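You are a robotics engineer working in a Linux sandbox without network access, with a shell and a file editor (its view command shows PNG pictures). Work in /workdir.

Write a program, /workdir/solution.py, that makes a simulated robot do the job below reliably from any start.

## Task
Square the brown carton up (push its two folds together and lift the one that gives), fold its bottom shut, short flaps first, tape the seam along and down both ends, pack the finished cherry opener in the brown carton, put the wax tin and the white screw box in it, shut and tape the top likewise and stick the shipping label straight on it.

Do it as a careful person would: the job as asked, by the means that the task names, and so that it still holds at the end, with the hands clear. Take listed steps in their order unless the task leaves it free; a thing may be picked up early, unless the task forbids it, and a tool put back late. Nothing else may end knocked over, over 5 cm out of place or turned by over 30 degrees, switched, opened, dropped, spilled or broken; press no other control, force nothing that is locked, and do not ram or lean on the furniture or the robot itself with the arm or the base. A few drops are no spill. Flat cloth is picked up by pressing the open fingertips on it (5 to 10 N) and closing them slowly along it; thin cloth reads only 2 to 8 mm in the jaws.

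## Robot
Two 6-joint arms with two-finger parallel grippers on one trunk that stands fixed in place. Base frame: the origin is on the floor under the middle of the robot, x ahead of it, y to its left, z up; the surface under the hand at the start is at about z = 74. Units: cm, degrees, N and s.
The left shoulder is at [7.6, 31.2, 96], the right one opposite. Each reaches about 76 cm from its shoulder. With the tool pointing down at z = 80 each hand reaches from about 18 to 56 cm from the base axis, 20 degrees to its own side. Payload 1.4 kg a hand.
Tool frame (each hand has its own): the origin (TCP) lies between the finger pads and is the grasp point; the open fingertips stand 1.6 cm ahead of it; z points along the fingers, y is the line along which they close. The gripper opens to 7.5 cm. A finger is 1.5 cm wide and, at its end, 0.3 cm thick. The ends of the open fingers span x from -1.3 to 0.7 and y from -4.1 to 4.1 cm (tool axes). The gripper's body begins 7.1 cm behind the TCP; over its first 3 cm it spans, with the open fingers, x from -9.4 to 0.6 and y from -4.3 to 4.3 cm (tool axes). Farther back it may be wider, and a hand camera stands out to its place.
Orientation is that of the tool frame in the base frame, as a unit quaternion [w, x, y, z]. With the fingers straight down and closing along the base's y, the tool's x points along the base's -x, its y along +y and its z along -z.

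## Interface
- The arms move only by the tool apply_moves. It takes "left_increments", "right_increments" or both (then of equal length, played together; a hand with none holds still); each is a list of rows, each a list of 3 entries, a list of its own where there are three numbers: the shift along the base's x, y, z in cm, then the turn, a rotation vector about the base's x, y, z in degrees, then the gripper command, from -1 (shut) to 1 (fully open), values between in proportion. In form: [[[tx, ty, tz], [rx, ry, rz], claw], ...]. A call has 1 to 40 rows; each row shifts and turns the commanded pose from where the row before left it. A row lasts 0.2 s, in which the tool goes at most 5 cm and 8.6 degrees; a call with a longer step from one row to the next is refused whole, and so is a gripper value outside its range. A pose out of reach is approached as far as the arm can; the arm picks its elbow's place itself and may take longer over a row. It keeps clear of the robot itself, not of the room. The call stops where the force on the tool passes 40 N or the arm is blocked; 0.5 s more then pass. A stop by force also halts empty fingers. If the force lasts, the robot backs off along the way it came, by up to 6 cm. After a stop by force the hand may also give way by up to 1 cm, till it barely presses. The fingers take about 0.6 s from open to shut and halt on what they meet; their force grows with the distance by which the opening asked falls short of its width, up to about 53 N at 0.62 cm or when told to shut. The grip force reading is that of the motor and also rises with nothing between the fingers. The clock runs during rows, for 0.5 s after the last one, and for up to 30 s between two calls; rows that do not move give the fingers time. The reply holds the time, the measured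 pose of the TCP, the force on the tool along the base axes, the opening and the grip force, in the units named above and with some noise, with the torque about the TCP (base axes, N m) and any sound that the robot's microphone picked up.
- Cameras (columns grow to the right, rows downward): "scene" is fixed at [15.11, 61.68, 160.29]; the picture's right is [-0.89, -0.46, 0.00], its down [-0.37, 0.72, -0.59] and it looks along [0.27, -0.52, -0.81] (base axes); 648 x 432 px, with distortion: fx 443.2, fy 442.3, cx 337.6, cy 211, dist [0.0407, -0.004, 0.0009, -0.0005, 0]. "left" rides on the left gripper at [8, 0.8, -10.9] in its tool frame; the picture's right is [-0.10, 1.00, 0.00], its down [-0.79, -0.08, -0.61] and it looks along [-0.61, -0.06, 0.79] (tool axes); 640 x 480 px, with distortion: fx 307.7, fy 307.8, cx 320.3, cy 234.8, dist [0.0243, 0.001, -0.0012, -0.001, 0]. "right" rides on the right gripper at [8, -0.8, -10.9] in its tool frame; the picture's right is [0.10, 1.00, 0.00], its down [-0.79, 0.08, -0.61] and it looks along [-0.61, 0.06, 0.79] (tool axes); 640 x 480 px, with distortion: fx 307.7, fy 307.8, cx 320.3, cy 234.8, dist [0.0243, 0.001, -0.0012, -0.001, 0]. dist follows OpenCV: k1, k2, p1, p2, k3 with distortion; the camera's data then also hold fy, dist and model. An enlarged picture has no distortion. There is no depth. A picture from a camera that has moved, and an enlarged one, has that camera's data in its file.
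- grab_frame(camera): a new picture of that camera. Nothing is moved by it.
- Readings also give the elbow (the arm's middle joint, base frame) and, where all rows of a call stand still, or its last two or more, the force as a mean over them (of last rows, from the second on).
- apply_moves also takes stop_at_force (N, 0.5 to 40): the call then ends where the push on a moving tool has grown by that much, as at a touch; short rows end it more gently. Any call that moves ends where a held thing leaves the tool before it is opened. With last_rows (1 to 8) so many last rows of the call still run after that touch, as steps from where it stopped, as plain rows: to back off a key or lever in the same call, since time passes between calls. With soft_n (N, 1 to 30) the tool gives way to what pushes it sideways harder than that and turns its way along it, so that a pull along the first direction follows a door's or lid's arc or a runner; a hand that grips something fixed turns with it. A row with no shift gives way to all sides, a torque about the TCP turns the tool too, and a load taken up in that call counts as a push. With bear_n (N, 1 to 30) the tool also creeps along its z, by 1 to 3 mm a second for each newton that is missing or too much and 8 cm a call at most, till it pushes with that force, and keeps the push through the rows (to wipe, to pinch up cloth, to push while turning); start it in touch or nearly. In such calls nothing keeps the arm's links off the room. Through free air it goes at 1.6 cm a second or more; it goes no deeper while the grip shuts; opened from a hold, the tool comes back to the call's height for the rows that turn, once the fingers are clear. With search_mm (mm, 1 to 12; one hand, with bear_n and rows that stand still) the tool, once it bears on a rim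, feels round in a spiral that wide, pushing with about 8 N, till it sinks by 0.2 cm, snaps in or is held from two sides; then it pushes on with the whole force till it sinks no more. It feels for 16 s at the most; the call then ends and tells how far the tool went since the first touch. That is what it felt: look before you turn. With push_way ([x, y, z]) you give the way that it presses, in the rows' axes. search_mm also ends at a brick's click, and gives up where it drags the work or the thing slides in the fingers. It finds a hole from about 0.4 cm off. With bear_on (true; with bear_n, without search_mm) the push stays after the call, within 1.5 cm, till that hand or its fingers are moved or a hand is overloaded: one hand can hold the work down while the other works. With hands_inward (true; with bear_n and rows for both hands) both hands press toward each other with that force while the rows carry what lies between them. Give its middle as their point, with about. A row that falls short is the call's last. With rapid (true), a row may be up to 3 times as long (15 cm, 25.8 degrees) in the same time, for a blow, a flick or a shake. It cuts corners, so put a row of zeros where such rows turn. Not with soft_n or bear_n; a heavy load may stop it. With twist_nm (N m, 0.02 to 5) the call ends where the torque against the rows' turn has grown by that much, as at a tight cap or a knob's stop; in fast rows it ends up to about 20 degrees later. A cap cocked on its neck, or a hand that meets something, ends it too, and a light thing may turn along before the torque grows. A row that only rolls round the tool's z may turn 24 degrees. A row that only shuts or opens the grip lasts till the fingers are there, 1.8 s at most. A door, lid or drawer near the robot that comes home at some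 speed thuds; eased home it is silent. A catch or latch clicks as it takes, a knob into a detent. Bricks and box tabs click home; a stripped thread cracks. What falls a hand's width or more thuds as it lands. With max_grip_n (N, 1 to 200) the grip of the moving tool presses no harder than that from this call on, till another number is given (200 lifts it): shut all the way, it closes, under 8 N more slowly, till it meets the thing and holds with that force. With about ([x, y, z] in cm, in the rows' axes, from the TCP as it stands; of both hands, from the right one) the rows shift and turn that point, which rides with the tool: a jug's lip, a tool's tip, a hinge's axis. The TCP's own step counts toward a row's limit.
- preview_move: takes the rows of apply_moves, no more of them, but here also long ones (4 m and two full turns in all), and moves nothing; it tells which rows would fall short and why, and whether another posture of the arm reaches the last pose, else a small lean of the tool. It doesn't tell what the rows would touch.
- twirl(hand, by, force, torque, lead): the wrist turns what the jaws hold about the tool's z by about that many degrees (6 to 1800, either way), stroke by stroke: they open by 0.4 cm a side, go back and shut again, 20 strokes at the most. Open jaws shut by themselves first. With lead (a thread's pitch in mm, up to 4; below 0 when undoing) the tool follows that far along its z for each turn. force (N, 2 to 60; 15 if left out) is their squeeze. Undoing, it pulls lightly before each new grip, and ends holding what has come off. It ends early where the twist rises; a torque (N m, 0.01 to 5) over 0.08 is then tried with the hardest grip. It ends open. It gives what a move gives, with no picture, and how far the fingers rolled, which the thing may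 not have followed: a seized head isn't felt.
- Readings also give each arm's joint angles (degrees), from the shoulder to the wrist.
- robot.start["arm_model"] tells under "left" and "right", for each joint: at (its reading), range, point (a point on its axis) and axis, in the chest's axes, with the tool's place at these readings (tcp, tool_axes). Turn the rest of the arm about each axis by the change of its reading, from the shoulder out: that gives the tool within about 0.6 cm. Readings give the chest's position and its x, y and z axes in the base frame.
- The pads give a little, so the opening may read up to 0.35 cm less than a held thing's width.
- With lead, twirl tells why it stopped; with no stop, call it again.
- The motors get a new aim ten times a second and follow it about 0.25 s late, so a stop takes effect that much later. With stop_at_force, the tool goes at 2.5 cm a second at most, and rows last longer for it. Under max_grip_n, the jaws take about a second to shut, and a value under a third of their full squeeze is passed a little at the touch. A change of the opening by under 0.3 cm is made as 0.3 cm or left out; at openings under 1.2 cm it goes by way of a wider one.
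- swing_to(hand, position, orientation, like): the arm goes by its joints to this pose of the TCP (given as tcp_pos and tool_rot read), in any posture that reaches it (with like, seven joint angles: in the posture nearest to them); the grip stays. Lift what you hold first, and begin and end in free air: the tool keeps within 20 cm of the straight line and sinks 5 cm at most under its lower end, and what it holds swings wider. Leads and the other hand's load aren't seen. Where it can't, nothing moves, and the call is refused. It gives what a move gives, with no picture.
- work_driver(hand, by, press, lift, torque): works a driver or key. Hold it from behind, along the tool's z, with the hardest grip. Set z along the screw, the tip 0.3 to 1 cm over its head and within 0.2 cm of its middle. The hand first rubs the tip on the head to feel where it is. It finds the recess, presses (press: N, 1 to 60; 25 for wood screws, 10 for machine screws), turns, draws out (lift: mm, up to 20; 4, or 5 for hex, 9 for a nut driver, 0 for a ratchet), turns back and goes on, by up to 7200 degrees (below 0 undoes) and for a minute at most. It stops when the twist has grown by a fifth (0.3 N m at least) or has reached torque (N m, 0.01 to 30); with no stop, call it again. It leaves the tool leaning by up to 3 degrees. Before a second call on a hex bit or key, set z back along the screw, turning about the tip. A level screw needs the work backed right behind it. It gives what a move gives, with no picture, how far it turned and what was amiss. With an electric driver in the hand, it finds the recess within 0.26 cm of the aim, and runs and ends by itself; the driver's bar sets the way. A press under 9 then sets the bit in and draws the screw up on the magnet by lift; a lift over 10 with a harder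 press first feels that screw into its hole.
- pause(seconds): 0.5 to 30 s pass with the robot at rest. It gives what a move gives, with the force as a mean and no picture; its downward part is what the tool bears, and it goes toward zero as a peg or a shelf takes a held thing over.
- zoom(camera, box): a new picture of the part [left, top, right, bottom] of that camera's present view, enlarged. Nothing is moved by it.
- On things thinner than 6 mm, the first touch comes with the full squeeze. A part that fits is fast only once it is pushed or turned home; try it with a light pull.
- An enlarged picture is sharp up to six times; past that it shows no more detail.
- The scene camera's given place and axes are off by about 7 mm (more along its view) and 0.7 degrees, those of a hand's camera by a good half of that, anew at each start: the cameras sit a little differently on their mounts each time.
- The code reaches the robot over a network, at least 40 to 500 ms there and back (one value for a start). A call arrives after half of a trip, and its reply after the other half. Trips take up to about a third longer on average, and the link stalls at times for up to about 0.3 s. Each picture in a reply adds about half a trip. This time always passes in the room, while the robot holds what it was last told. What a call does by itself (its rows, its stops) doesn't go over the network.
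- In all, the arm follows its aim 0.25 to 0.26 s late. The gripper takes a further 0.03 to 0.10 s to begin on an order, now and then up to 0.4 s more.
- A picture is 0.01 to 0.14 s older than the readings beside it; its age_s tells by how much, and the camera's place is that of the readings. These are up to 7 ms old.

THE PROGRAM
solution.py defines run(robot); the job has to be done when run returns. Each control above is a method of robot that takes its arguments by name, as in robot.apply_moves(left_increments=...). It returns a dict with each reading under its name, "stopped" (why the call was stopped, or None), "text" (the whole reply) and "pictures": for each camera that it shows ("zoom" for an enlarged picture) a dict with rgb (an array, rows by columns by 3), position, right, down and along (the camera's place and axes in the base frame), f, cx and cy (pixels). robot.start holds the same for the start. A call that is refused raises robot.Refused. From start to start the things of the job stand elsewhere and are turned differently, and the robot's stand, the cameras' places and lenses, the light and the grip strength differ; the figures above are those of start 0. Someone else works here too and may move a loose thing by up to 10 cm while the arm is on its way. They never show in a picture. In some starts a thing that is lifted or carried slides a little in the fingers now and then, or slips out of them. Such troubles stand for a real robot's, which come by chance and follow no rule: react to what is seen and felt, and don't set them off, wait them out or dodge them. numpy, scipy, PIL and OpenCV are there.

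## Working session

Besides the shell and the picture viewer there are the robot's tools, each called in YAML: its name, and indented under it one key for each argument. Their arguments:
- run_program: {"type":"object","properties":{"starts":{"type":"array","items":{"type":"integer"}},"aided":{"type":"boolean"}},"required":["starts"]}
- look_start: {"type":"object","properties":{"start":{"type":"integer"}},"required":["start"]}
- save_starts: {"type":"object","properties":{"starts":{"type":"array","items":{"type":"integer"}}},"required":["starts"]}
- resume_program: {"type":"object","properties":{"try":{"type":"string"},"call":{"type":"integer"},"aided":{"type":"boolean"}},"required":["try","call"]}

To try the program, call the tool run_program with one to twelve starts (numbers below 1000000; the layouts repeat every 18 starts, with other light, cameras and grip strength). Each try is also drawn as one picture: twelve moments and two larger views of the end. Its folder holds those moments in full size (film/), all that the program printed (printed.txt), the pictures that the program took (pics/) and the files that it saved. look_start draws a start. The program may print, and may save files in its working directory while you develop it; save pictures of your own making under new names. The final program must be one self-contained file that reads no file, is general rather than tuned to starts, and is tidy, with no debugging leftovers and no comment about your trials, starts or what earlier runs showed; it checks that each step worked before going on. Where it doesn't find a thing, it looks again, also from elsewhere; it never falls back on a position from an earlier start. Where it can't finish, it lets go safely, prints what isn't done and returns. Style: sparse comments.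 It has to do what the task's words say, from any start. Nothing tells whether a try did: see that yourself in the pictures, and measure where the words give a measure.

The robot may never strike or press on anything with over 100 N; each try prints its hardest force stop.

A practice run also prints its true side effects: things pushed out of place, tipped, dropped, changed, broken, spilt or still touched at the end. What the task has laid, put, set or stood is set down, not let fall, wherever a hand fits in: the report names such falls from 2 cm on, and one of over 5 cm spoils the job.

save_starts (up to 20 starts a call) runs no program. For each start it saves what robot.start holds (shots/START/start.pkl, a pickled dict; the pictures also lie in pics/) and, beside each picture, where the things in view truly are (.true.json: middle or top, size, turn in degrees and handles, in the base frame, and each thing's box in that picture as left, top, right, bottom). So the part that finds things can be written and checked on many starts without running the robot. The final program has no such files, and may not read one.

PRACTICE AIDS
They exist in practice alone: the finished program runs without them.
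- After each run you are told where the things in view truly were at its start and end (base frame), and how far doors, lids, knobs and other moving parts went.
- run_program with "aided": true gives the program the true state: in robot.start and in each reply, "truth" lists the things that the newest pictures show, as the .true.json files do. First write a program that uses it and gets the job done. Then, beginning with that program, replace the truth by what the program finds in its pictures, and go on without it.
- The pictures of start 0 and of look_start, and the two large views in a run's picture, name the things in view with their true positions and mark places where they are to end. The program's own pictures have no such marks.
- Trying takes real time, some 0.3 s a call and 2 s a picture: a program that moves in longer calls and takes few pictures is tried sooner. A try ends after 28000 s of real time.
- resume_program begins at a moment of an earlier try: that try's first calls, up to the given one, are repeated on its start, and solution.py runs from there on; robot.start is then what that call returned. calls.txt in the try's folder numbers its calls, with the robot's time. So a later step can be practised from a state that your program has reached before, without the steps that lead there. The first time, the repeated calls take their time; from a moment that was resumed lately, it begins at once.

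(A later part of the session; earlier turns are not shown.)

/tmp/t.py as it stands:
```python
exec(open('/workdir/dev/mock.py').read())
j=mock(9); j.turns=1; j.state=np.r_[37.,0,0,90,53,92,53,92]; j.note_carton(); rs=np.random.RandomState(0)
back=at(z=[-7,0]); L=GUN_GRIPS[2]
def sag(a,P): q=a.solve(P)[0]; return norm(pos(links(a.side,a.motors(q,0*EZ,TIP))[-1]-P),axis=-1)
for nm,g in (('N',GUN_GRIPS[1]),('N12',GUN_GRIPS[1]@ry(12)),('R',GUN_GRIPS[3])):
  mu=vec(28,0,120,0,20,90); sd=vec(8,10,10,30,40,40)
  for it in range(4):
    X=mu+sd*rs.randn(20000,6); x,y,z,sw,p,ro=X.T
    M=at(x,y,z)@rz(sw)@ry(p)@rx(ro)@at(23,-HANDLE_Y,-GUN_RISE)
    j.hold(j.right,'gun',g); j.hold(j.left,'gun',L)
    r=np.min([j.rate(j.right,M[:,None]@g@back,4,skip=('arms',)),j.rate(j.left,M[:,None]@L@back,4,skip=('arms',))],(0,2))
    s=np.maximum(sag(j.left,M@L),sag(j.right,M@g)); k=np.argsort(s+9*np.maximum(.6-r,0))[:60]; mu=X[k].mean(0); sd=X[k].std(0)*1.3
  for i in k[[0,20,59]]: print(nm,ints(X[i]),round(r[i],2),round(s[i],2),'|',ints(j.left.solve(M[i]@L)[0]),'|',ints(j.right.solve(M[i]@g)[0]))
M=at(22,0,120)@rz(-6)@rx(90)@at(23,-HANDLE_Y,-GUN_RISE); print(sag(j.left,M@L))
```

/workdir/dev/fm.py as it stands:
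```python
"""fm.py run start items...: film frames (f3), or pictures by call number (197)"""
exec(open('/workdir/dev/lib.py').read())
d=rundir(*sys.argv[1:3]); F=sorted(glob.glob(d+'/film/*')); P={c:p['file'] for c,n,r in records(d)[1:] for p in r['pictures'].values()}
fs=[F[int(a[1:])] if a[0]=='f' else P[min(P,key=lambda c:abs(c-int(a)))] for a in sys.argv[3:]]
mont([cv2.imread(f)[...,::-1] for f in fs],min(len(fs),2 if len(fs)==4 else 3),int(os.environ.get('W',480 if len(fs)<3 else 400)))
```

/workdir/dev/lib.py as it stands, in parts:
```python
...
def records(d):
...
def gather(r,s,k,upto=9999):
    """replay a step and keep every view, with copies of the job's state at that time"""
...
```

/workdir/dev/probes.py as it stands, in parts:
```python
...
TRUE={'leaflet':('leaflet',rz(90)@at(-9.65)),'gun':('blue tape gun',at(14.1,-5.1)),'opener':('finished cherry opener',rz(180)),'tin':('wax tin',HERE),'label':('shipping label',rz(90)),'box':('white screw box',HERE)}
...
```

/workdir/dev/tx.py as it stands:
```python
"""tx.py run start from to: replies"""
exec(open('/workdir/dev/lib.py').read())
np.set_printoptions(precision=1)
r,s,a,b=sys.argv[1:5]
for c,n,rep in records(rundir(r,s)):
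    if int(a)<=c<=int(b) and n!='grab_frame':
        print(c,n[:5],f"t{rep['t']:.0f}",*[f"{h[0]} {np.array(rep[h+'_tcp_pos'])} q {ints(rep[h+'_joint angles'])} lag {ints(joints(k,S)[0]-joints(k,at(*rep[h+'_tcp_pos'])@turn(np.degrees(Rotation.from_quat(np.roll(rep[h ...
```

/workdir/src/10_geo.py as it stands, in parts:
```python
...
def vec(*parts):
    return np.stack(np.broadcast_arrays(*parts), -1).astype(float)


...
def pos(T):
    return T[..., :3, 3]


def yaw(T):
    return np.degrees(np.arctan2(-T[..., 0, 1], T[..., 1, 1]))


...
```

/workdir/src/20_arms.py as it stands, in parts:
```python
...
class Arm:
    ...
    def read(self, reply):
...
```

```bash
cd /workdir && cat dev/build.py dev/hooks.py dev/probes.py dev/lib.py; cat dev/mock.py dev/t.py dev/both dev/pr dev/ed.py
```

```text
"""build.py [final] [extra.py ...] [from=RUN:START:STEP] [stop=K] [v]"""
import sys,glob,pickle,base64,zlib,os
src=''.join(open(f).read() for f in sorted(glob.glob('/workdir/src/[0-9]*.py')))
A=sys.argv[1:]
if 'final' not in A:
    src="import os; os.environ['OPENBLAS_NUM_THREADS']='1'; "+src+open('/workdir/dev/hooks.py').read()
    if os.path.exists('/workdir/dev/probes.py'): src+=open('/workdir/dev/probes.py').read()
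    for a in A:
        if a.endswith('.py'): src+=open('/workdir/dev/'+a).read()
        if a=='v': src+='DEV.verbose=True\n'
        if a.startswith('stop='): src+=f'DEV.stop={a[5:]}\n'
        if a.startswith('from='):
            r,s,k=a[5:].split(':'); d=f'{int(r):03d}_start{s}'; st=pickle.load(open(f'/workdir/runs/{d}/step{int(k):02d}.pkl','rb'))
            src+=f'DEV.resume=pickle.loads(zlib.decompress(base64.b64decode({base64.b64encode(zlib.compress(pickle.dumps(st)))!r})))\n'; print('resume',d,'call',st[1])
compile(src,'s','exec'); open('/workdir/solution.py','w').write(src); print(len(src.splitlines()),'lines')
import subprocess
r=subprocess.run(['/workdir/dev/py','-c','''
import runpy,ast,builtins
G=runpy.run_path("/workdir/solution.py"); T=ast.parse(open("/workdir/solution.py").read())
N=list(ast.walk(T))
known=set(G)|set(dir(builtins))|{n.id for n in N if isinstance(n,ast.Name) and not isinstance(n.ctx,ast.Load)}|{n.arg for n in N if isinstance(n,ast.arg)}|{getattr(n,"name",0) for n in N}
bad={n.id for n in N if isinstance(n,ast.Name)}-known
A={n.attr for n in N if isinstance(n,ast.Attribute) and isinstance(n.ctx,ast.Store)}|set(dir(G["Job"]))|set(dir(G["Arm"]))|set(dir(G["View"]))
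bad|={n.attr for n in N if isinstance(n,ast.Attribute) and getattr(n.value,"id",0) in("self","arm")}-A
if bad: print("UNDEFINED",bad)
'''],capture_output=True,text=True); print((r.stdout+r.stderr)[-600:],end='')


# ======================= development hooks =======================
import pickle, io, time, base64, zlib, traceback, sys, os
cv2.setNumThreads(1)
np.set_printoptions(precision=1,suppress=True,linewidth=250)
class DEV: calls=0; resume=None; truth={}; job=None; log=None; t=0; stop=None; verbose=False; offline=False; start=None; t0=time.process_time()
def say(*a): print(' '.join(' '.join(str(round(float(x),2)) if isinstance(x,(float,np.floating)) else str(x) for x in a).split()).replace('[ ','['),flush=True)
def freeze(job):
    G=globals()
    class P(pickle.Pickler):
        def persistent_id(s,o):
            if o is job.robot: return 'robot'
            n=getattr(o,'__name__',None) if callable(o) else None
            if n and G.get(n) is o: return n
    f=io.BytesIO(); P(f).dump(job); return f.getvalue()
def thaw(data,robot):
    class U(pickle.Unpickler):
        def persistent_load(s,n): return robot if n=='robot' else globals()[n]
    job=U(io.BytesIO(data)).load(); keep=Eyes.__init__; Eyes.__init__=lambda s,r: None
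    job.__dict__={**Job(robot).__dict__,**job.__dict__}; Eyes.__init__=keep; return job
class Proxy:
    def __init__(s,robot): s.r=robot; s.start=robot.start; s.Refused=robot.Refused; s.note('start',{},robot.start)
    def note(s,name,kw,rep):
        DEV.t=rep.get('t',DEV.t)
        if rep.get('truth') and rep.get('pictures'): DEV.truth.update({t['name']:dict(t,call=DEV.calls) for t in rep['truth']})
        if DEV.offline: return
        if DEV.log is None: DEV.log=open('rec.pkl','wb')
        r=dict(rep); r['pictures']={n:{k:v for k,v in p.items() if k!='rgb' or name=='start'} for n,p in (rep.get('pictures') or {}).items()}
        pickle.dump((DEV.calls,name,r),DEV.log); DEV.log.flush()
    def __getattr__(s,name):
        f=getattr(s.r,name)
        def g(**kw):
            rep=f(**kw); DEV.calls+=1; s.note(name,kw,rep); return rep
        return g
_take=Motion.take
def take(self,reply):
    if 'sent' in reply:
        for a,s in zip(self.arms,reply['sent']): a.sent=s
    if not DEV.offline: pickle.dump((DEV.calls,'sent',[a.sent for a in self.arms]),DEV.log)
    h=reply.get('heard')
    if reply['stopped'] or (h and str(h)!='rip') or 'out of reach' in reply['text']:
        say(f'#{DEV.calls}',(reply['stopped'] or '')[:70],h or '','REACH' if 'out of reach' in reply['text'] else '','<'.join(f'{f.name}' for f in traceback.extract_stack()[-3:-7:-1]))
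    _take(self,reply)
    if DEV.verbose: say(f'#{DEV.calls}',*[x for a in self.arms for x in (a.name[0],apply(a.pose,a.point),'e',apply(a.pose,a.point)-apply(a.goal,a.point),'F',a.felt().round(0),a.opening)],h or '')
Motion.take=take
_attempt=Job.attempt
def checkpoint(self,k):
    if not DEV.offline: pickle.dump((k,DEV.calls,freeze(self)),open(f'step{k:02d}.pkl','wb'))
def attempt(self,k,step):
    checkpoint(self,k)
    if DEV.stop is not None and k>=DEV.stop: say('halt at',k,f'#{DEV.calls} t{DEV.t:.0f} cpu{time.process_time()-DEV.t0:.0f}'); raise SystemExit
    say(f'== {k} {self.steps()[k][0]} #{DEV.calls} t{DEV.t:.0f} cpu{time.process_time()-DEV.t0:.0f}')
    _attempt(self,k,step)
    if k==len(self.steps())-1: checkpoint(self,k+1); say(f'== end #{DEV.calls} t{DEV.t:.0f} cpu{time.process_time()-DEV.t0:.0f}')
Job.attempt=attempt
def run(robot):
    try:
        if DEV.resume:
            k,DEV.calls,data=DEV.resume; DEV.job=job=thaw(data,Proxy(robot))
        else: k=0; DEV.job=job=Job(Proxy(robot))
        if DEV.start: k=DEV.start(job,k)
        if k is not None: job.work(k)
    except SystemExit: pass
    except Exception: print(traceback.format_exc()[-1500:])
    if not DEV.offline: print(' '*2500)
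def tr(n):
    t=DEV.truth.get(n); return t if t and t.get('call',0)>=DEV.calls-4 else None
def true_carton(job):
    c=tr('brown carton')
    if not c: return None
    now=lambda n:(tr('brown carton '+n) or {}).get('now',np.nan)
    f=tr('brown carton front top flap'); g=tr('brown carton front bottom flap')
    ax=-vec(*f['axis']) if f else vec(*g['axis']) if g else None
    y=np.degrees(np.arctan2(-ax[0],ax[1])) if ax is not None else c['yaw']+90
    sh=np.nanmean([now('left wall'),now('right wall'),180-now('back wall')]) if any(tr('brown carton '+w+' wall') for w in('left','right','back')) else 90
    P=getattr(job,'G',HERE)@at(*c['centre'])@rz(y)@at(job.turns*8.38,-8.2*sincos(sh)[1])
    return np.r_[pos(P)[:2],yaw(P),sh,[now(f'{w} {"top" if job.sealed else "bottom"} flap') for w in('front','left','back','right')]],c['tilt'],c['centre'][2]
def wrap(cls,name):
    def deco(f):
        old=getattr(cls,name); setattr(cls,name,lambda s,*a,**k: f(lambda: old(s,*a,**k),s,*a,**k))
    return deco
def ints(a): return ' '.join('?' if x!=x else str(int(round(x))) for x in a)
@wrap(Job,'look_round')
def _(go,s):
    go(); c=DEV.truth.get('brown carton')
    if c: s.G=on_table(s.state)@inv(on_table((*c['centre'][:2],c['yaw']+90))@at(y=-8.2))
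    say('found',s.state[:3],*[f'{n[:3]} {thing_error(s,n)}' for n in s.place if n!='table'])
TRUE={'leaflet':('leaflet',rz(90)@at(-9.65)),'gun':('blue tape gun',at(14.1,-5.1)),'opener':('finished cherry opener',rz(180)),'tin':('wax tin',HERE),'label':('shipping label',rz(90)),'box':('white screw box',HERE)}
def thing_error(s,n):
    t=DEV.truth.get(TRUE[n][0])
    if not t or not hasattr(s,'G'): return ints((*pos(s.place[n])[:2],yaw(s.place[n])))
    e=inv(s.G@on_table((*t['centre'][:2],t['yaw']))@TRUE[n][1])@s.place[n]
    return f'{e[0,3]:.1f},{e[1,3]:.1f},{0 if n=="tin" else (yaw(e)+90)%180-90:.0f}'
DEV.fits=[]
@wrap(Job,'fit_carton')
def _(go,s,*a): r=go(); DEV.fits.append(r); return r
@wrap(Job,'see_carton')
def _(go,s,*a,**k):
    DEV.fits.clear(); was=s.state.copy()
    try: go()
    finally:
        t=true_carton(s)
        if DEV.fits: say(f' #{DEV.calls} see k{s.turns}',s.state[:3],ints(s.state[3:]),'d',(s.state-was)[:3],f'm{max(f[1] for f in DEV.fits):.2f}/{len(DEV.fits)}',*(('| e',(s.state-t[0])[:3],ints(t[0][3:]),'tilt',t[1]) if t else ()))
@wrap(Job,'confirm_carton')
def _(go,s):
    DEV.fits.clear()
    try: go()
    finally:
        for x,m in DEV.fits[-1:]:
            if m<.6 or norm((x-s.state)[:2])>.7: say(f' #{DEV.calls} confirm',(x-s.state)[:4],m)
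def tracing(names,n=8,extra=None):
    old=Motion.send
    def send(s,commands,*lead,**o):
        if not any(f.name in names for f in traceback.extract_stack()) or sys._getframe(1).f_code.co_name=='travel': return old(s,commands,*lead,**o)
        for i in range(0,len(next(iter(commands.values()))),n):
            old(s,{a:P[i:i+n] for a,P in commands.items()},*lead,**o); s.robot.grab_frame(camera='scene'); t=true_carton(s)
            say(f'  #{DEV.calls}',*[x for a in commands for x in (a.name[0],apply(a.pose,a.point),ints(a.felt()))],'|',*((t[0][:3],ints(t[0][3:]),t[1]) if t else ()),extra(s) if extra else '')
    Motion.send=send
@wrap(Job,'back_off')
def _(go,s,e):
    say(f' #{DEV.calls} !!',e,'<'.join(x.name for x in traceback.extract_tb(e.__traceback__)[:0:-1] if x.name not in('_','<lambda>','take','send'))); go()
def true_gun(s,arm):
    """true roller centre and the error of the believed one, in the mouth frame"""
    g=tr('blue tape gun')
    if not g or not arm.load or arm.load.name!='gun': return ''
    G=arm.pose@arm.load.pose; c=apply(s.G,vec(*g['centre'])); d=unit(c-apply(s.G,vec(*g['handles'][0])))
    R=turn(np.degrees(np.cross(along(G,unit(vec(9.34,1.7,0))),d)))@G
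    t=apply(inv(s.mouth),c+along(R,vec(14.1,-5.1,0))); return f'roller {t} e {apply(inv(s.mouth)@G,GUN_RISE*EZ)-t}'
@wrap(Job,'see_load')
def _(go,s,arm,v):
    was=arm.load.pose; go(); d=arm.load.pose@inv(was); say(f' #{DEV.calls} load {arm.name[0]}',pos(d),rotvec(d),f'm{DEV.match:.2f}',true_gun(s,arm))
def fit(*a,old=fit,**k):
    r=old(*a,**k); DEV.match=r[1]; return r
DEV.rolls=False
@wrap(Job,'rips')
def _(go,s,*w):
    r=go(); a=w[0][0]; DEV.ripped+='R' if r else '.'
    if DEV.rolls: s.robot.grab_frame(camera='scene'); say(f'  #{DEV.calls}',r,'goal',apply(inv(s.mouth)@a.goal,a.point),true_gun(s,a),ints(a.felt()))
    return r
@wrap(Job,'lay_strip')
def _(go,s,a):
    DEV.ripped=''
    try: go()
    finally: say(f' #{DEV.calls} strip',a.name,DEV.ripped)
@wrap(Job,'see_tape')
def _(go,s): go(); say(f' #{DEV.calls} tape',*[''.join('_' if b else 'T' for b in v) for v in s.bare.values()])
@wrap(Job,'locate')
def _(go,s,n,v,*a):
    r=go()
    if len(v)<5: say(f' #{DEV.calls} locate',n,r and thing_error(s,n))
    return r
import glob,pickle,json,sys,time,os
for _f in sorted(glob.glob('/workdir/src/[0-9]*.py')): exec(compile(open(_f).read(),_f,'exec'))
np.set_printoptions(precision=2,suppress=True,linewidth=200)
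def load(f):
    c=json.load(open(f[:-4]+'.json')); c['rgb']=cv2.imread(f)[...,::-1]; return c
def draw(v,solids,im=None,col=(255,0,255)):
    im=v.rgb.copy() if im is None else im
    cs,_=cv2.findContours(v.paint(solids).astype(np.uint8),cv2.RETR_LIST,cv2.CHAIN_APPROX_NONE); cv2.drawContours(im,cs,-1,col,1); return im
def mont(ims,cols=3,w=640,f='/workdir/dev/m.png',h=None):
    ims=[cv2.resize(i,(w,h or w*3//4),interpolation=cv2.INTER_AREA) for i in ims]
    while len(ims)%cols: ims.append(ims[0]*0)
    cv2.imwrite(f,np.vstack([np.hstack(ims[i:i+cols]) for i in range(0,len(ims),cols)])[...,::-1])
def layout(k):
    T={}
    for s in (k,k+18):
        for f in glob.glob(f'/workdir/shots/{s}/pics/*.true.json'):
            for t in json.load(open(f))['things']: T.setdefault(t['name'],t)
    if os.path.exists(f'/workdir/dev/truth{k}.json'):
        for n,t in json.load(open(f'/workdir/dev/truth{k}.json')).items(): T.setdefault(n,t)
    return T
def hooks():
    for f in ('hooks.py','probes.py'):
        if os.path.exists('/workdir/dev/'+f): exec(compile(open('/workdir/dev/'+f).read(),f,'exec'),globals())
def records(d):
    R=[]; f=open(d+'/rec.pkl','rb')
    while True:
        try: c,n,r=pickle.load(f)
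        except Exception: break
        if n=='sent': R[-1][2]['sent']=r
        else: R.append((c,n,r))
    files=sorted(glob.glob(d+'/pics/*.png'),key=lambda f:int(os.path.basename(f).split('_')[0])); P=[p for c,n,r in R[1:] for p in r['pictures'].values()]
    for p,f in zip(P,files[len(files)-len(P):]): p['file']=f
    return R
class Replay:
    Refused=KeyError
    def __init__(s,d,call=0): R=records(d); s.start=R[0][2]; s.R=[r for r in R[1:] if r[0]>call]; s.last=s.start
    def apply_moves(s,**k):
        if not s.R: raise SystemExit
        if s.R[0][1] in('apply_moves','pause','swing_to'): s.last=s.R.pop(0)[2]; return s.last
        return dict(s.last,stopped=None)
    pause=swing_to=apply_moves
    def grab_frame(s,camera,**k):
        while s.R and s.R[0][1] in('apply_moves','pause','swing_to'): DEV.job.take(dict(s.apply_moves(),stopped=None))
        if not s.R: raise SystemExit
        c,n,r=s.R.pop(0); DEV.calls=c-1
        return dict(r,pictures={n:dict(p,rgb=cv2.imread(p['file'])[...,::-1]) for n,p in r['pictures'].items()})
def rundir(r,s): return f'/workdir/runs/{int(r):03d}_start{s}'
def restore(r,s,k):
    k,c,data=pickle.load(open(rundir(r,s)+f'/step{int(k):02d}.pkl','rb')); DEV.offline=True; DEV.calls=c; DEV.truth={}
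    for cc,n,rep in records(rundir(r,s)):
        if cc<=c and rep.get('pictures'): DEV.truth.update({t['name']:dict(t,call=cc) for t in rep.get('truth') or []})
    DEV.job=thaw(data,Proxy(Replay(rundir(r,s),c))); return DEV.job
hooks()
def crop(v,solids,pad=1.25,out=400,over=None):
    uv=v.project(corners(solids)); c=(uv.min(0)+uv.max(0))/2; k=min(8,out/((uv.max(0)-uv.min(0))*(1,4/3)).max()/pad)
    import copy; w=copy.copy(v); o=vec(out/2,out*3/8)-c*k
    w.rgb=cv2.warpAffine(v.rgb,np.array([[k,0,o[0]],[0,k,o[1]]]),(out,out*3//4)); w.f=v.f*k; w.mid=v.mid*k+o; w.rim=w.rgb[...,0]>0; im=None
    for s,col in zip([solids] if over is None else over,[(255,0,255),(0,255,0),(255,0,0),(0,255,255)]*9): im=draw(w,s,im,col)
    return w.rgb if im is None else im
def visible(v,solids): return (sample(v.hidden,v.project(corners(solids)),1.)==0).mean()
def cal(s): return thaw(open(f'/tmp/cal{s}.pkl','rb').read(),None)
STARTS=(0,1,2,3,4,5,7,10,11,13,15,16)
def gather(r,s,k,upto=9999):
    """replay a step and keep every view, with copies of the job's state at that time"""
    import copy
    global say
    j=restore(r,s,k); V={}; old=Job.snap; keep=say; say=lambda *a: None
    def snap(s,a):
        v=old(s,a); V[DEV.calls]=v; v.place=dict(s.place); v.state=None if s.state is None else s.state.copy(); v.turns=s.turns; v.loads=[(a.pose,a.load) for a in s.arms]; v.truth=dict(DEV.truth)
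        if DEV.calls>=upto: raise SystemExit
        return v
    Job.snap=snap
    try: j.work(k)
    except SystemExit: pass
    Job.snap=old; say=keep; return j,V
def rectify(v,T,xs,ys,k=20,step=2):
    X,Y=np.meshgrid(np.arange(*xs,1/k),np.arange(ys[1],ys[0],-1/k)); im=sample(v.rgb,v.project(apply(T,vec(X,Y,0)))).astype(np.uint8).copy()
    for x in range(xs[0],xs[1],step):
        for y in range(ys[0],ys[1],step): cv2.circle(im,((x-xs[0])*k,(ys[1]-y)*k),2 if x%10==0 and y%10==0 else 1,(255,255,0) if x*y==0 else (255,0,0),-1)
    return im
def show(im): cv2.imwrite('/workdir/dev/m.png',im[...,::-1])
exec(open('/workdir/dev/lib.py').read())
DEV.offline=True; say=lambda *a: None
class Mock:
    def __init__(s):
        s.P={n:links(k,vec(5+5*k,-25,95,55,0,0))[-1] for n,k in(('left',1),('right',-1))}; s.w={'left':7.5,'right':7.5}; s.rows=s.thick=0; s.job=None; s.start=s.rep(); s.worst=(9,)
    def rep(s):
        r=dict(stopped=None,text='',pictures={})
        for n,P in s.P.items():
            q=Rotation.from_matrix(P[:3,:3]).as_quat(); r[n+'_tool_rot']=[q[3],*q[:3]]; r[n+'_tcp_pos']=pos(P); r[n+'_opening']=s.w[n]
            r['pictures'][n]=dict(f=307,cx=4,cy=3,rgb=np.zeros((6,8,3),np.uint8),position=apply(P,vec(8,0,-10.9)),right=along(P,EY),along=along(P,vec(-.61,0,.79)))
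        return r
    def apply_moves(s,**k):
        for a in s.job.arms:
            s.P[a.name]=a.goal; s.w[a.name]=max(a.width,HEFTS[a.load.name].width if a.load else s.thick)
        s.rows+=max(len(v) for n,v in k.items() if 'incr' in n)+3; return dict(s.rep(),sent=[a.goal for a in s.job.arms],heard='rip')
    def pause(s,**k): return s.rep()
def world(k):
    T=layout(k); W={}
    def F(n): return on_table((*T[n]['centre'][:2],T[n]['yaw']))
    g=F('blue tape gun')
    W['table']=g@rz(-10)@at(11.1,36.85); W['gun']=g@at(14.1,-5.1)
    W['leaflet']=F('leaflet')@rz(90)@at(-9.65) if 'leaflet' in T else g@rz(-10)@at(23,36)
    W['opener']=F('finished cherry opener')@rz(180); W['tin']=F('wax tin'); W['label']=F('shipping label')@rz(90); W['box']=F('white screw box')
    c=T['brown carton']; return W,vec(*apply(on_table((*c['centre'][:2],c['yaw']+90)),-8.2*EY)[:2],c['yaw']+90)
LOG=[]
def mock(k):
    r=Mock(); j=r.job=DEV.job=Job(r); W,c=world(k)
    for n,P in W.items(): j.note(n,P)
    j.room['top']=[TABLE_TOP]; j.room['feeder']=placed(W['label'],[FEEDER]); j.state=np.r_[c,FLAT,0,0,0,0]; j.note_carton(); j.home=W['gun']
    return j
Job.snap=lambda s,a: None
Job.fit_carton=lambda s,v,state,turns,*a: (state.copy(),1)
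Job.locate=lambda s,*a,**k: True
Job.see_load=lambda s,*a: None
def _grasp(s,arm,name,old=Job.grasp):
    s.robot.thick=HEFTS[name].width; old(s,arm,name); s.robot.thick=0
Job.grasp=_grasp
def shown(v,c,p): return np.zeros(p.shape[:-1])+(np.arange(len(p))<2)[:,None],1
@wrap(Job,'hand_over')
def _(go,s,g,*a):
    go(); t=s.other(g); r=s.rate(t,t.goal[None],skip=('arms',))[0]
    if r<WARN or os.environ.get('HO'): LOG.append(f'ho{r:.1f} {ints(t.q)}')
@wrap(Job,'carry')
def _(go,s,spot,turns):
    r,ways=s.plan_carry(s.state[:3],spot,turns)
    if r<WARN: LOG.append(f'carry{r:.1f}'+''.join(why(s,a,P,push=F,skip=('carton','arms'),width=OPEN) for a,P,F in ways))
    go()
def choose(s,arm,ways,cost=0,**how):
    r,k=s.best(arm,ways,cost,**how); name=sys._getframe(1).f_code.co_name
    if r<WARN: LOG.append(f'{name}:{arm.name[0]}{r:.1f}'+why(s,arm,ways[k],**how))
    return ways[k]
def why(s,arm,P,skip=(),room=2.5,push=0*EZ,point=TIP,**how):
    P=P.reshape(-1,4,4); q,m=arm.solve(P,push,point); c={n:s.clearance(arm,q,skip=[x for x in list(s.room)+['arms'] if x!=n],**how)/room for n in ['self']+list(s.room)+['arms'] if n not in skip}; c['joint']=m/12
    n=min(c,key=lambda n:c[n].min()); i=c[n].argmin(); return f'({n}@{i}'+(f' q{np.minimum(q[i]-JOINT_LOW,JOINT_HIGH-q[i]).argmin()+1}' if n=='joint' else '')+')'
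Motion.choose=choose; WARN=.5
_move=Motion.move
def move(s,*ways,**o):
    name=sys._getframe(1).f_code.co_name
    for a,P,F,p in ways:
        how=dict(skip=['carton','arms']+SKIP+(list(HEFTS) if name in('pick','grip','put') else []),touch=list(s.room),room=1.5,push=F,point=p); r=s.rate(a,P,**how).min()
        if r<WARN-.4: LOG.append(f'{name}>{a.name[0]}{r:.1f}'+why(s,a,P,**how))
    _move(s,*ways,**o)
Motion.move=move; SKIP=[]
def trial(f,ks=range(18)):
    for k in ks:
        j=mock(k); LOG.clear(); t=time.time()
        try: f(j)
        except Trouble as e: LOG.append(f'!! {e} '+'<'.join(x.name for x in traceback.extract_tb(e.__traceback__)[:1:-1]))
        print(k,' '.join(dict.fromkeys(map(str,LOG))),f'| {j.robot.rows*.2:.0f}s cpu{time.time()-t:.0f}',flush=True)
KS=[int(a) for a in sys.argv[1:]] or range(18)
exec(open('/workdir/dev/mock.py').read())
WARN=.35
FIRST=int(os.environ.get('FIRST',1))
def f(j):
    for k,(n,s) in enumerate(j.steps()):
        if k==0: continue
        if k==FIRST: LOG.clear()
        s(); LOG.append(ints(j.state[:3]).replace(' ',','))
trial(f,KS)
#!/bin/bash
cd /workdir; dev/py $1 0 1 2 3 4 5 6 7 8 > /tmp/o1 2>&1 & dev/py $1 9 10 11 12 13 14 15 16 17 > /tmp/o2 2>&1; wait; cat /tmp/o1 /tmp/o2
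#!/bin/bash
# pr [run] [grep pattern] : printed output of the newest (or given) run
cd /workdir/runs; r=${1:-$(ls | tail -1 | cut -c1-3)}; [ "$r" = "-" ] && r=$(ls | tail -1 | cut -c1-3)
for d in $(ls -d $(printf %03d $((10#$r)))_* | sort -V); do echo "--- $d"; grep -v '^\s*$' $d/printed.txt | grep -E -- "${2:-.}" | tail -${3:-400} | cut -c1-220; done
import glob
def F(k): return glob.glob(f'/workdir/src/{k}_*.py')[0] if isinstance(k,int) else '/workdir/dev/'+k
def sub(k,a,b,all=False):
    s=open(F(k)).read(); assert s.count(a)==1 or (all and a in s),(k,s.count(a),a); open(F(k),'w').write(s.replace(a,b))
def redef(k,name,text):
    """replace a def (method or function) by name"""
    import re
    s=open(F(k)).read(); m=re.search(r'^( *)def '+name+r'\(.*\n(?:(?:\1 +.*)?\n)*',s,re.M); assert m,name
    old=m.group(0); tail=old[len(old.rstrip('\n')):]
    open(F(k),'w').write(s[:m.start()]+(text.strip('\n')+tail if text else '')+s[m.end():])
```

```bash
cd /workdir && dev/py dev/tx.py 69 1 318 329 r; dev/pr 69 '' 40 | cut -c1-220
```

```text
318 apply t625 r [ 14.7   5.7 122.6] q 49 -8 0 116 -26 21 102 lag 1 0 0 -4 0 -1 F 2 -5 -4 o2.19 g52 |  
319 apply t626 r [ 14.5   5.9 122.3] q 49 -8 0 116 -26 21 102 lag 0 -1 -1 -4 -1 -1 F -1 -1 -5 o2.19 g52 |  
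320 apply t628 r [ 14.5   5.9 122.3] q 49 -8 0 116 -26 21 102 lag 0 -1 0 -4 0 -1 F 0 -1 -4 o2.19 g52 |  
321 apply t635 r [ 30.7 -45.8  82. ] q -20 23 0 118 40 102 -44 lag 0 5 3 6 -5 -1 F 0 2 13 o2.19 g52 |  
322 apply t636 r [ 30.5 -45.8  81.7] q -20 23 0 119 39 101 -44 lag 0 5 3 7 -6 -1 F 0 1 16 o2.19 g51 |  
323 apply t637 r [ 30.4 -45.8  81.5] q -21 23 0 119 39 101 -44 lag 0 6 4 9 -8 -1 F -3 0 20 o2.19 g52 |  
324 apply t638 r [ 30.2 -45.8  81. ] q -21 24 0 120 38 100 -45 lag 0 7 4 11 -9 -1 F -1 -1 22 o2.19 g52 |  
325 apply t640 r [ 31.7 -45.2  80.3] q -22 23 0 120 35 95 -46 lag 1 15 5 5 -15 0 F 0 1 2 o2.19 g52 | stopped in row 6 (right hand): the force on the tool passed its limit at 41 N (the readings are from after the stop); the commanded pose is now the measured one 
326 apply t642 r [ 31.5 -45.6  80.1] q -22 23 0 121 34 96 -46 lag 0 2 1 4 -1 -1 F -1 2 13 o2.19 g52 |  
327 swing t643 r [ 31.5 -45.6  80.1] q -22 23 0 121 34 96 -46 lag 0 2 2 4 -1 -1 F -2 2 13 o2.19 g52 |  
328 apply t645 r [ 30.8 -42.5  80.1] q -17 20 0 126 32 97 -38 lag 1 1 2 4 -1 -3 F -6 -3 12 o2.19 g52 |  
329 swing t646 r [ 30.8 -42.4  79.9] q -17 20 0 126 31 96 -38 lag 0 2 2 3 -3 -1 F -4 0 10 o2.19 g52 |  
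--- 069_start1
#183 !! the right hand has no room to work choose<pick<bring_gun<tape_seam
#194 see k1 [35.5 1.8 -0.1] 90 52 92 53 93 d [-0.1 -0. -0. ] m0.87/3 | e [0.3 0.1 -0.1] 89 53 97 53 96 tilt 90
#194 tape _________ _________
#196 locate gun -22.2,3.8,38
#198 locate gun False
#200 locate gun 0.5,-0.2,0
#202 locate gun 0.1,-0.1,0
#211 load r [0.6 0.3 1.2] [0. -3.3 0.4] m1.00 roller [0.3 5.7 25.4] e [0.7 -4.6 -0.1]
#221 see k1 [35.4 1.8 0. ] 89 53 92 53 93 d [-0.1 -0. 0.1] m0.85/1 | e [0.2 0.1 0. ] 89 53 97 53 96 tilt 90
#225 load l [-0.5 -0.1 -1.6] [0.1 7.7 0.7] m0.73 roller [-4.8 19. 4.8] e [-0. 0.4 0. ]
#233 True goal [-0. 16.6 -5.3] roller [0.4 16.6 -5.4] e [-0.4 -0.1 -0. ] 0 -5 0
#235 True goal [-0. 16.6 -3.1] roller [0.5 16.3 -3.4] e [-0.5 0.1 -0.2] -2 -5 2
#237 True goal [-0. 16.6 -0.9] roller [0.3 16.6 -1.2] e [-0.3 -0.2 -0.1] -1 -5 1
#242 True goal [-0. 11.6 1.4] roller [0.4 12.4 1.4] e [-0.2 -0.4 0.1] 0 -1 -5
#244 True goal [0. 8.9 1.4] roller [0.5 9.6 1.4] e [-0.2 -0.3 0.1] -1 -1 -4
#246 True goal [0. 6.2 1.4] roller [0.7 6.9 1.4] e [-0.4 -0.4 0. ] -1 -1 -5
#249 True goal [0. 3.5 1.4] roller [0.4 4.1 1.4] e [-0.2 -0.5 0.1] -1 0 -4
#251 True goal [0. 0.8 1.4] roller [0.5 1.4 1.4] e [-0.3 -0.4 0.1] -1 -1 -5
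#253 True goal [0. -2. 1.4] roller [0.3 -1.5 1.4] e [-0.3 -0.5 0.1] 0 0 -4
#254 snap move<lay_strip<<lambda><_
#254 strip left RRRRRRRRR
#257 load l [1. -0.6 0. ] [0.2 -3.3 1.6] m0.92 roller [-15.9 4.7 4.6] e [0.9 -0.9 -0.2]
#266 see k1 [35.6 1.8 1. ] 89 90 90 90 90 d [0.2 -0. 1. ] m0.90/1 | e [0.6 0.1 1. ] 89 90 97 90 ? tilt 90
#270 load r [-0.2 -0.5 -0. ] [0.2 -4.6 0.2] m0.65 roller [0.2 -19.3 4.7] e [0.7 -0.3 -0.4]
#277 True goal [0. -16.6 -5.3] roller [-0.8 -16.6 -5.4] e [0.4 -0.5 -0.5] 1 6 0
#279 True goal [0. -16.6 -3.1] roller [-0.8 -16.5 -3.5] e [0.4 -0.5 -0.5] 0 5 1
#281 True goal [0. -16.6 -0.9] roller [-0.8 -16.6 -1.2] e [0.4 -0.4 -0.6] 0 5 1
#286 True goal [0. -11.6 1.4] roller [-0.7 -12.1 1.3] e [0.6 0.1 -0.1] 1 1 -6
#288 True goal [0. -8.9 1.4] roller [-0.7 -9.7 1.4] e [0.6 0.2 -0.2] 0 1 -5
#290 True goal [-0. -6.2 1.4] roller [-0.5 -6.8 1.3] e [0.4 0.2 -0.1] 0 1 -5
#293 True goal [0. -3.5 1.4] roller [-0.5 -3.5 1.4] e [0.3 -0.1 -0.1] 0 0 -6
#295 True goal [0. -0.8 1.4] roller [-0.4 -0.7 1.4] e [0.3 0.1 -0. ] 0 0 -5
#297 True goal [0. 2. 1.4] roller [-0.3 2.2 1.4] e [0.3 0.1 0. ] 0 0 -6
#298 snap move<lay_strip<<lambda><_
#298 strip right RRRRRRRRR
#301 load r [0.1 0. -0. ] [0.2 -0.8 -0.6] m1.00 roller [-10.2 -0.6 6.1] e [0.6 0.2 -0.2]
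#311 load l [-0.2 -0.3 -0.1] [-0. 0.1 0.8] m0.69 roller [0.7 3.7 22. ] e [0.4 0.5 -0.1]
#325 stopped in row 6 (right hand): the force on the tool passed its limit move<put<bring_gun<tape_seam
#325 !! stopped in row 6 (right hand): the force on the tool passed its limit at 41 N (the readings are from after the stop); the commanded pose is now the measured one move<put<bring_gun<tape_seam
Stopped: stopped in row 6 (right hand): the force on the tool passed its limit at 41 N (the readings are from after the stop); the commanded pose is now the measured one. Not done: tape the bottom.
```

```bash
cd /workdir && dev/pr 69 '' 400 | head -24 | cut -c1-200; ls runs/069_start1/film | head -20; dev/py dev/fm.py 69 1 f-1 f-2 202 196
```

```text
--- 069_start1
== 5 tape the bottom #133 t309 cpu0
#141 see k1 [32.7 -0.2 -8.8] 93 53 92 52 92 d [0. -0. -0.4] m0.88/3 | e [0.2 0.2 0.4] 92 53 97 53 96 tilt 90
#141 tape _________ _________
#150 see k1 [35.2 1.9 0.3] 90 52 92 52 92 d [0.2 -0.1 0.3] m0.89/1 | e [0. 0.2 0.3] 89 53 97 53 96 tilt 90
#152 locate gun 0.3,-0.3,0
#154 locate gun 0.0,-0.4,0
#154 !! the right hand has no room to work choose<pick<bring_gun<tape_seam
#166 see k1 [35.5 1.9 -0.2] 90 50 92 54 92 d [0.4 0.1 -0.6] m0.79/3 | e [0.4 0.3 -0.3] 89 53 97 53 96 tilt 90
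#166 tape _________ _________
#168 locate gun -22.2,7.9,18
#168 !! the right hand has no room to work choose<pick<bring_gun<tape_seam
#179 see k1 [35.6 1.8 -0.1] 90 55 92 54 93 d [0. -0.1 0.2] m0.90/3 | e [0.4 0.2 -0.1] 89 53 97 53 96 tilt 90
#179 tape _________ _________
#181 locate gun 0.6,-0.1,1
#183 locate gun -0.1,-0.3,-0
#183 !! the right hand has no room to work choose<pick<bring_gun<tape_seam
#194 see k1 [35.5 1.8 -0.1] 90 52 92 53 93 d [-0.1 -0. -0. ] m0.87/3 | e [0.3 0.1 -0.1] 89 53 97 53 96 tilt 90
#194 tape _________ _________
#196 locate gun -22.2,3.8,38
#198 locate gun False
#200 locate gun 0.5,-0.2,0
#202 locate gun 0.1,-0.1,0
#211 load r [0.6 0.3 1.2] [0. -3.3 0.4] m1.00 roller [0.3 5.7 25.4] e [0.7 -4.6 -0.1]
00_0s.png
01_39s.png
02_95s.png
03_150s.png
04_217s.png
05_319s.png
06_488s.png
07_510s.png
08_560s.png
09_572s.png
10_583s.png
11_646s.png
```

View /workdir/dev/m.png

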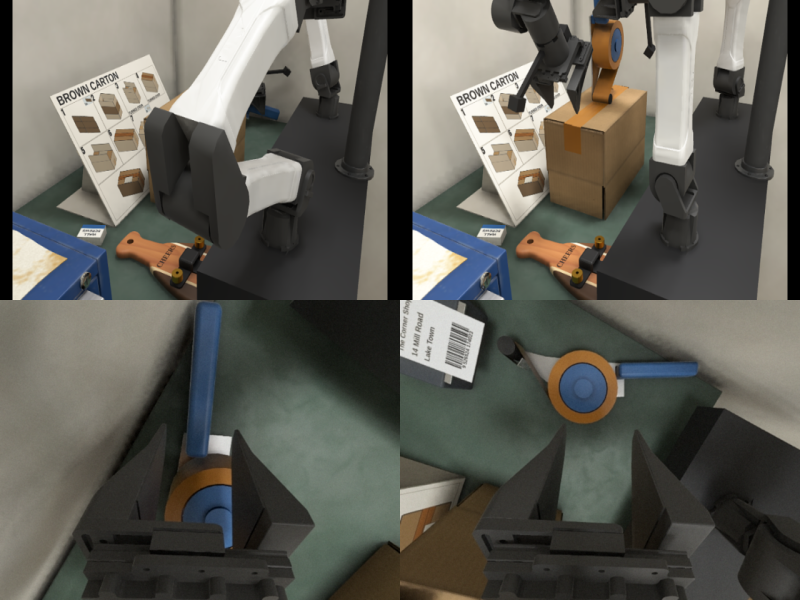

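```bash
cd /workdir && dev/py dev/tx.py 69 1 201 212 r; cat > dev/c1.py <<'E'
exec(open('/workdir/dev/lib.py').read())
j,V=gather(69,1,5,203)
for c,v in V.items():
    if c>150 and v.arm is j.right: print(c,pos(v.place['gun']),yaw(v.place['gun']))
print(j.gun_home)
E
dev/py dev/c1.py; cat dev/tx.py dev/fm.py
```

```text
201 apply t427 r [ 28.1 -43.9  82.7] q -16 28 0 113 54 105 -40 lag 0 0 0 0 0 0 F -3 0 0 o5.19 g0 |  
203 apply t430 r [ 26.2 -45.2  78.1] q -20 33 0 120 42 106 -44 lag -1 3 2 -5 -1 0 F 4 2 19 o5.19 g0 |  
204 apply t430 r [ 25.9 -45.2  78. ] q -20 33 0 121 41 106 -45 lag -1 4 3 -6 -1 0 F 8 4 22 o5.19 g0 |  
205 apply t432 r [ 25.7 -45.3  77.9] q -20 32 0 122 40 106 -45 lag -1 5 3 -6 -2 1 F 4 4 27 o5.19 g0 |  
206 apply t432 r [ 25.5 -45.3  77.6] q -20 33 0 122 40 106 -45 lag -1 6 4 -7 -3 1 F 4 3 30 o5.22 g1 |  
207 apply t434 r [ 24.9 -45.1  77.6] q -21 33 0 122 41 105 -45 lag -1 6 4 -7 -4 1 F 6 3 32 o2.43 g52 |  
208 apply t436 r [ 24.5 -45.4  78.5] q -22 30 0 123 41 106 -44 lag 0 0 1 2 -3 0 F 3 1 2 o2.22 g52 |  
209 apply t445 r [ 15.4   4.2 122.8] q 46 -12 0 111 -6 22 83 lag 0 -1 -1 -5 0 -1 F 3 2 -2 o2.19 g52 |  
210 apply t449 r [ 15.4   4.2 122.8] q 46 -12 0 112 -7 22 83 lag 0 -1 -1 -4 0 -1 F 0 0 -1 o2.19 g52 |  
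212 apply t451 r [ 15.4   4.2 122.8] q 46 -12 0 112 -7 22 83 lag 0 -1 -1 -4 0 -1 F 1 1 -4 o2.19 g52 |  
152 [ 44.4 -39.9  74. ] 11.215813396108727
154 [ 45.6 -38.4  74. ] 27.59217301404647
162 [ 45.4 -38.5  74. ] 27.47129077768675
166 [ 45.4 -38.5  74. ] 27.47129077768675
168 [ 45.4 -38.5  74. ] 27.47129077768675
175 [ 21.9 -41.5  74. ] -134.32916900239297
179 [ 21.9 -41.5  74. ] -134.32916900239297
181 [ 21.9 -41.5  74. ] -134.32916900239297
183 [ 45.8 -38.1  74. ] 28.000721751869154
190 [ 45.3 -38.6  74. ] 27.36209255705201
194 [ 45.3 -38.6  74. ] 27.36209255705201
196 [ 45.3 -38.6  74. ] 27.36209255705201
198 [ 23.8 -45.1  74. ] -115.01440031118828
200 [ 23.8 -45.1  74. ] -115.01440031118828
202 [ 45.7 -38.2  74. ] 27.648717837966934
[[  0.9  -0.5   0.   45.4]
 [  0.5   0.9   0.  -38.3]
 [  0.    0.    1.   74. ]
 [  0.    0.    0.    1. ]]
"""tx.py run start from to: replies"""
exec(open('/workdir/dev/lib.py').read())
np.set_printoptions(precision=1)
r,s,a,b=sys.argv[1:5]
for c,n,rep in records(rundir(r,s)):
    if int(a)<=c<=int(b) and n!='grab_frame':
        print(c,n[:5],f"t{rep['t']:.0f}",*[f"{h[0]} {np.array(rep[h+'_tcp_pos'])} q {ints(rep[h+'_joint angles'])} lag {ints(joints(k,S)[0]-joints(k,at(*rep[h+'_tcp_pos'])@turn(np.degrees(Rotation.from_quat(np.roll(rep[h+'_tool_rot'],-1)).as_rotvec())))[0])} F {ints(rep[h+'_force'])} o{rep[h+'_opening']} g{rep[h+'_grip_force']:.0f} |" for h,k,S in zip(('left','right'),(1,-1),rep.get('sent',[HERE]*2)) if len(sys.argv)<6 or h[0]==sys.argv[5]],rep['stopped'] or '',rep.get('heard',''))
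"""fm.py run start items...: film frames (f3), or pictures by call number (197)"""
exec(open('/workdir/dev/lib.py').read())
d=rundir(*sys.argv[1:3]); F=sorted(glob.glob(d+'/film/*')); P={c:p['file'] for c,n,r in records(d)[1:] for p in r['pictures'].values()}
fs=[F[int(a[1:])] if a[0]=='f' else P[min(P,key=lambda c:abs(c-int(a)))] for a in sys.argv[3:]]
mont([cv2.imread(f)[...,::-1] for f in fs],min(len(fs),2 if len(fs)==4 else 3),int(os.environ.get('W',480 if len(fs)<3 else 400)))
```

```bash
cd /workdir && cat > dev/mv.py <<'E'
"""mv.py run start...: when loose things moved"""
exec(open('/workdir/dev/lib.py').read())
for d in sorted(glob.glob(f'/workdir/runs/{int(sys.argv[1]):03d}_*')):
    last={}
    for c,n,r in records(d):
        if not r.get('pictures'): continue
        for t in r.get('truth') or []:
            if t['name'] in [v[0] for v in TRUE.values()]:
                p=vec(*t['centre'],t['yaw']/5); o=last.get(t['name'])
                if o and norm(p-o[0])>.5: print(d[-7:],t['name'],o[1],'->',c,(p-o[0])*(1,1,1,5))
                last[t['name']]=p,c
E
for r in 57 58 59 60 61 62 63 69; do dev/py dev/mv.py $r; done 2>&1 | head -30
```

```text
_start1 blue tape gun 71 -> 74 [-0.1 -0.6  0.   4. ]
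start10 blue tape gun 104 -> 111 [ 0.5  0.2  0.  -4. ]
start10 finished cherry opener 111 -> 113 [-0.3  2.   0.   3. ]
_start1 blue tape gun 80 -> 83 [-0.3  0.4  0.3  2. ]
_start1 blue tape gun 84 -> 91 [ 1.6 -2.8 -0.3 16. ]
start10 blue tape gun 44 -> 53 [ 0.3  0.9  0.  -3. ]
_start1 blue tape gun 202 -> 211 [ -9.4  46.8  47.  -23. ]
_start1 blue tape gun 211 -> 221 [  10.9   20.3  -11.2 -158. ]
_start1 blue tape gun 225 -> 233 [  3.4  -2.5 -10.   59. ]
_start1 blue tape gun 233 -> 235 [ 0.  -0.1  2.   2. ]
_start1 blue tape gun 235 -> 237 [-0.1  0.1  2.2 -3. ]
_start1 blue tape gun 237 -> 242 [  0.1  -7.9   3.7 188. ]
_start1 blue tape gun 242 -> 244 [ 0.2 -2.7  0.   0. ]
_start1 blue tape gun 244 -> 246 [ 0.1 -2.7  0.  -1. ]
_start1 blue tape gun 246 -> 249 [-0.1 -2.8  0.   0. ]
_start1 blue tape gun 249 -> 251 [ 0.1 -2.7  0.   0. ]
_start1 blue tape gun 251 -> 253 [-0.1 -2.9  0.   1. ]
_start1 blue tape gun 253 -> 257 [-16.1   3.7   3.4 -69. ]
_start1 blue tape gun 257 -> 266 [ 15.4 -29.9  -1.3  16. ]
_start1 blue tape gun 270 -> 277 [  0.3   2.8 -10.   52. ]
_start1 blue tape gun 277 -> 279 [0.  0.1 1.9 7. ]
_start1 blue tape gun 279 -> 281 [ 0.   0.   2.3 -2. ]
_start1 blue tape gun 281 -> 286 [  -0.2    8.4    3.6 -185. ]
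_start1 blue tape gun 286 -> 288 [-0.1  2.6  0.1  0. ]
_start1 blue tape gun 288 -> 290 [ 0.   2.7 -0.1  1. ]
_start1 blue tape gun 290 -> 293 [0.  2.9 0.  1. ]
_start1 blue tape gun 293 -> 295 [0.  2.8 0.  1. ]
_start1 blue tape gun 295 -> 297 [0.  2.9 0.  0. ]
_start1 blue tape gun 297 -> 301 [-8.9 -0.7  4.9 81. ]
_start1 blue tape gun 301 -> 311 [-3.6  4.2  7.3  6. ]
```

```bash
cd /workdir && grep -v '^\s*$' runs/059_start1/printed.txt | cut -c1-170 | head -30; dev/py dev/fm.py 59 1 80 83 84 89
```

```text
== 0 look round #0 t0 cpu0
found [29.4 -3.5 6.4] lea 0.3,0.0,1 gun 0.7,0.5,2 ope -0.3,0.3,0 tin 0.0,-0.2,0 lab 0.3,0.1,-0 box -0.0,0.4,0
== 1 square the carton up #36 t70 cpu5
#40 see k0 [29.3 -3.6 6.2] 2 0 0 0 0 d [-0.1 -0.1 -0.3] m1.01/1 | e [-0.1 -0.1 -0.2] 2 0 0 0 ? tilt 0
#52 see k0 [30.8 0.5 1. ] 2 2 -1 -3 0 d [-0.2 0.1 1. ] m1.07/1 | e [-0.2 0.1 0.4] 2 0 0 0 0 tilt 0
#56 confirm [0.7 0. -0.4 -1.3] 1.02
#67 see k0 [30.6 -3.7 -0.8] 88 2 -1 -4 0 d [-0. -2.9 -1.8] m0.75/1 | e [0.4 0.1 -0.2] 89 0 0 0 0 tilt 0
== 2 turn its bottom up #67 t146 cpu9
#71 see k0 [30.6 -3.7 0.1] 88 2 -1 -4 0 d [-0.1 -0. 0.9] m0.87/1 | e [0.3 0.1 0.6] 89 0 0 0 0 tilt 0
#80 see k0 [31.2 -1.3 0.3] 89 2 -1 -4 0 d [0.2 -0.3 0.3] m0.95/1 | e [0.2 0.2 0.3] 89 0 0 0 1 tilt 0
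#93 see k1 [32.6 0.4 -4.9] 94 -1 -4 -1 -3 d [-1.4 0.4 -4.9] m0.92/1 | e [0.1 0.2 0.8] 95 0 0 0 1 tilt 90
== 3 fold the bottom's short flaps #93 t200 cpu13
#97 see k1 [32.6 0.3 -5.3] 95 0 -1 -2 -1 d [0. -0.1 -0.4] m0.92/1 | e [0.1 0.2 0.4] 95 0 0 0 1 tilt 90
#109 see k1 [33.1 0.4 -4.6] 93 -1 92 -3 92 d [0.5 0.1 0.7] m0.82/1 | e [0.4 0.1 0.6] 92 -2 97 -2 96 tilt 90
== 4 fold the bottom's long flaps #109 t241 cpu14
#113 confirm [-0.2 1.4 -0.3 0.1] 0.94
#122 see k1 [33.6 0. -6.2] 93 -2 92 52 92 d [0.5 -0.4 -1.7] m0.82/1 | e [0.4 0.1 0.7] 92 -1 97 53 96 tilt 90
#133 see k1 [32.7 -0.1 -8.4] 92 53 92 52 92 d [-0.9 -0.2 -2.2] m0.88/1 | e [0.2 0.2 0.8] 92 53 97 53 96 tilt 90
== end #133 t309 cpu16
```

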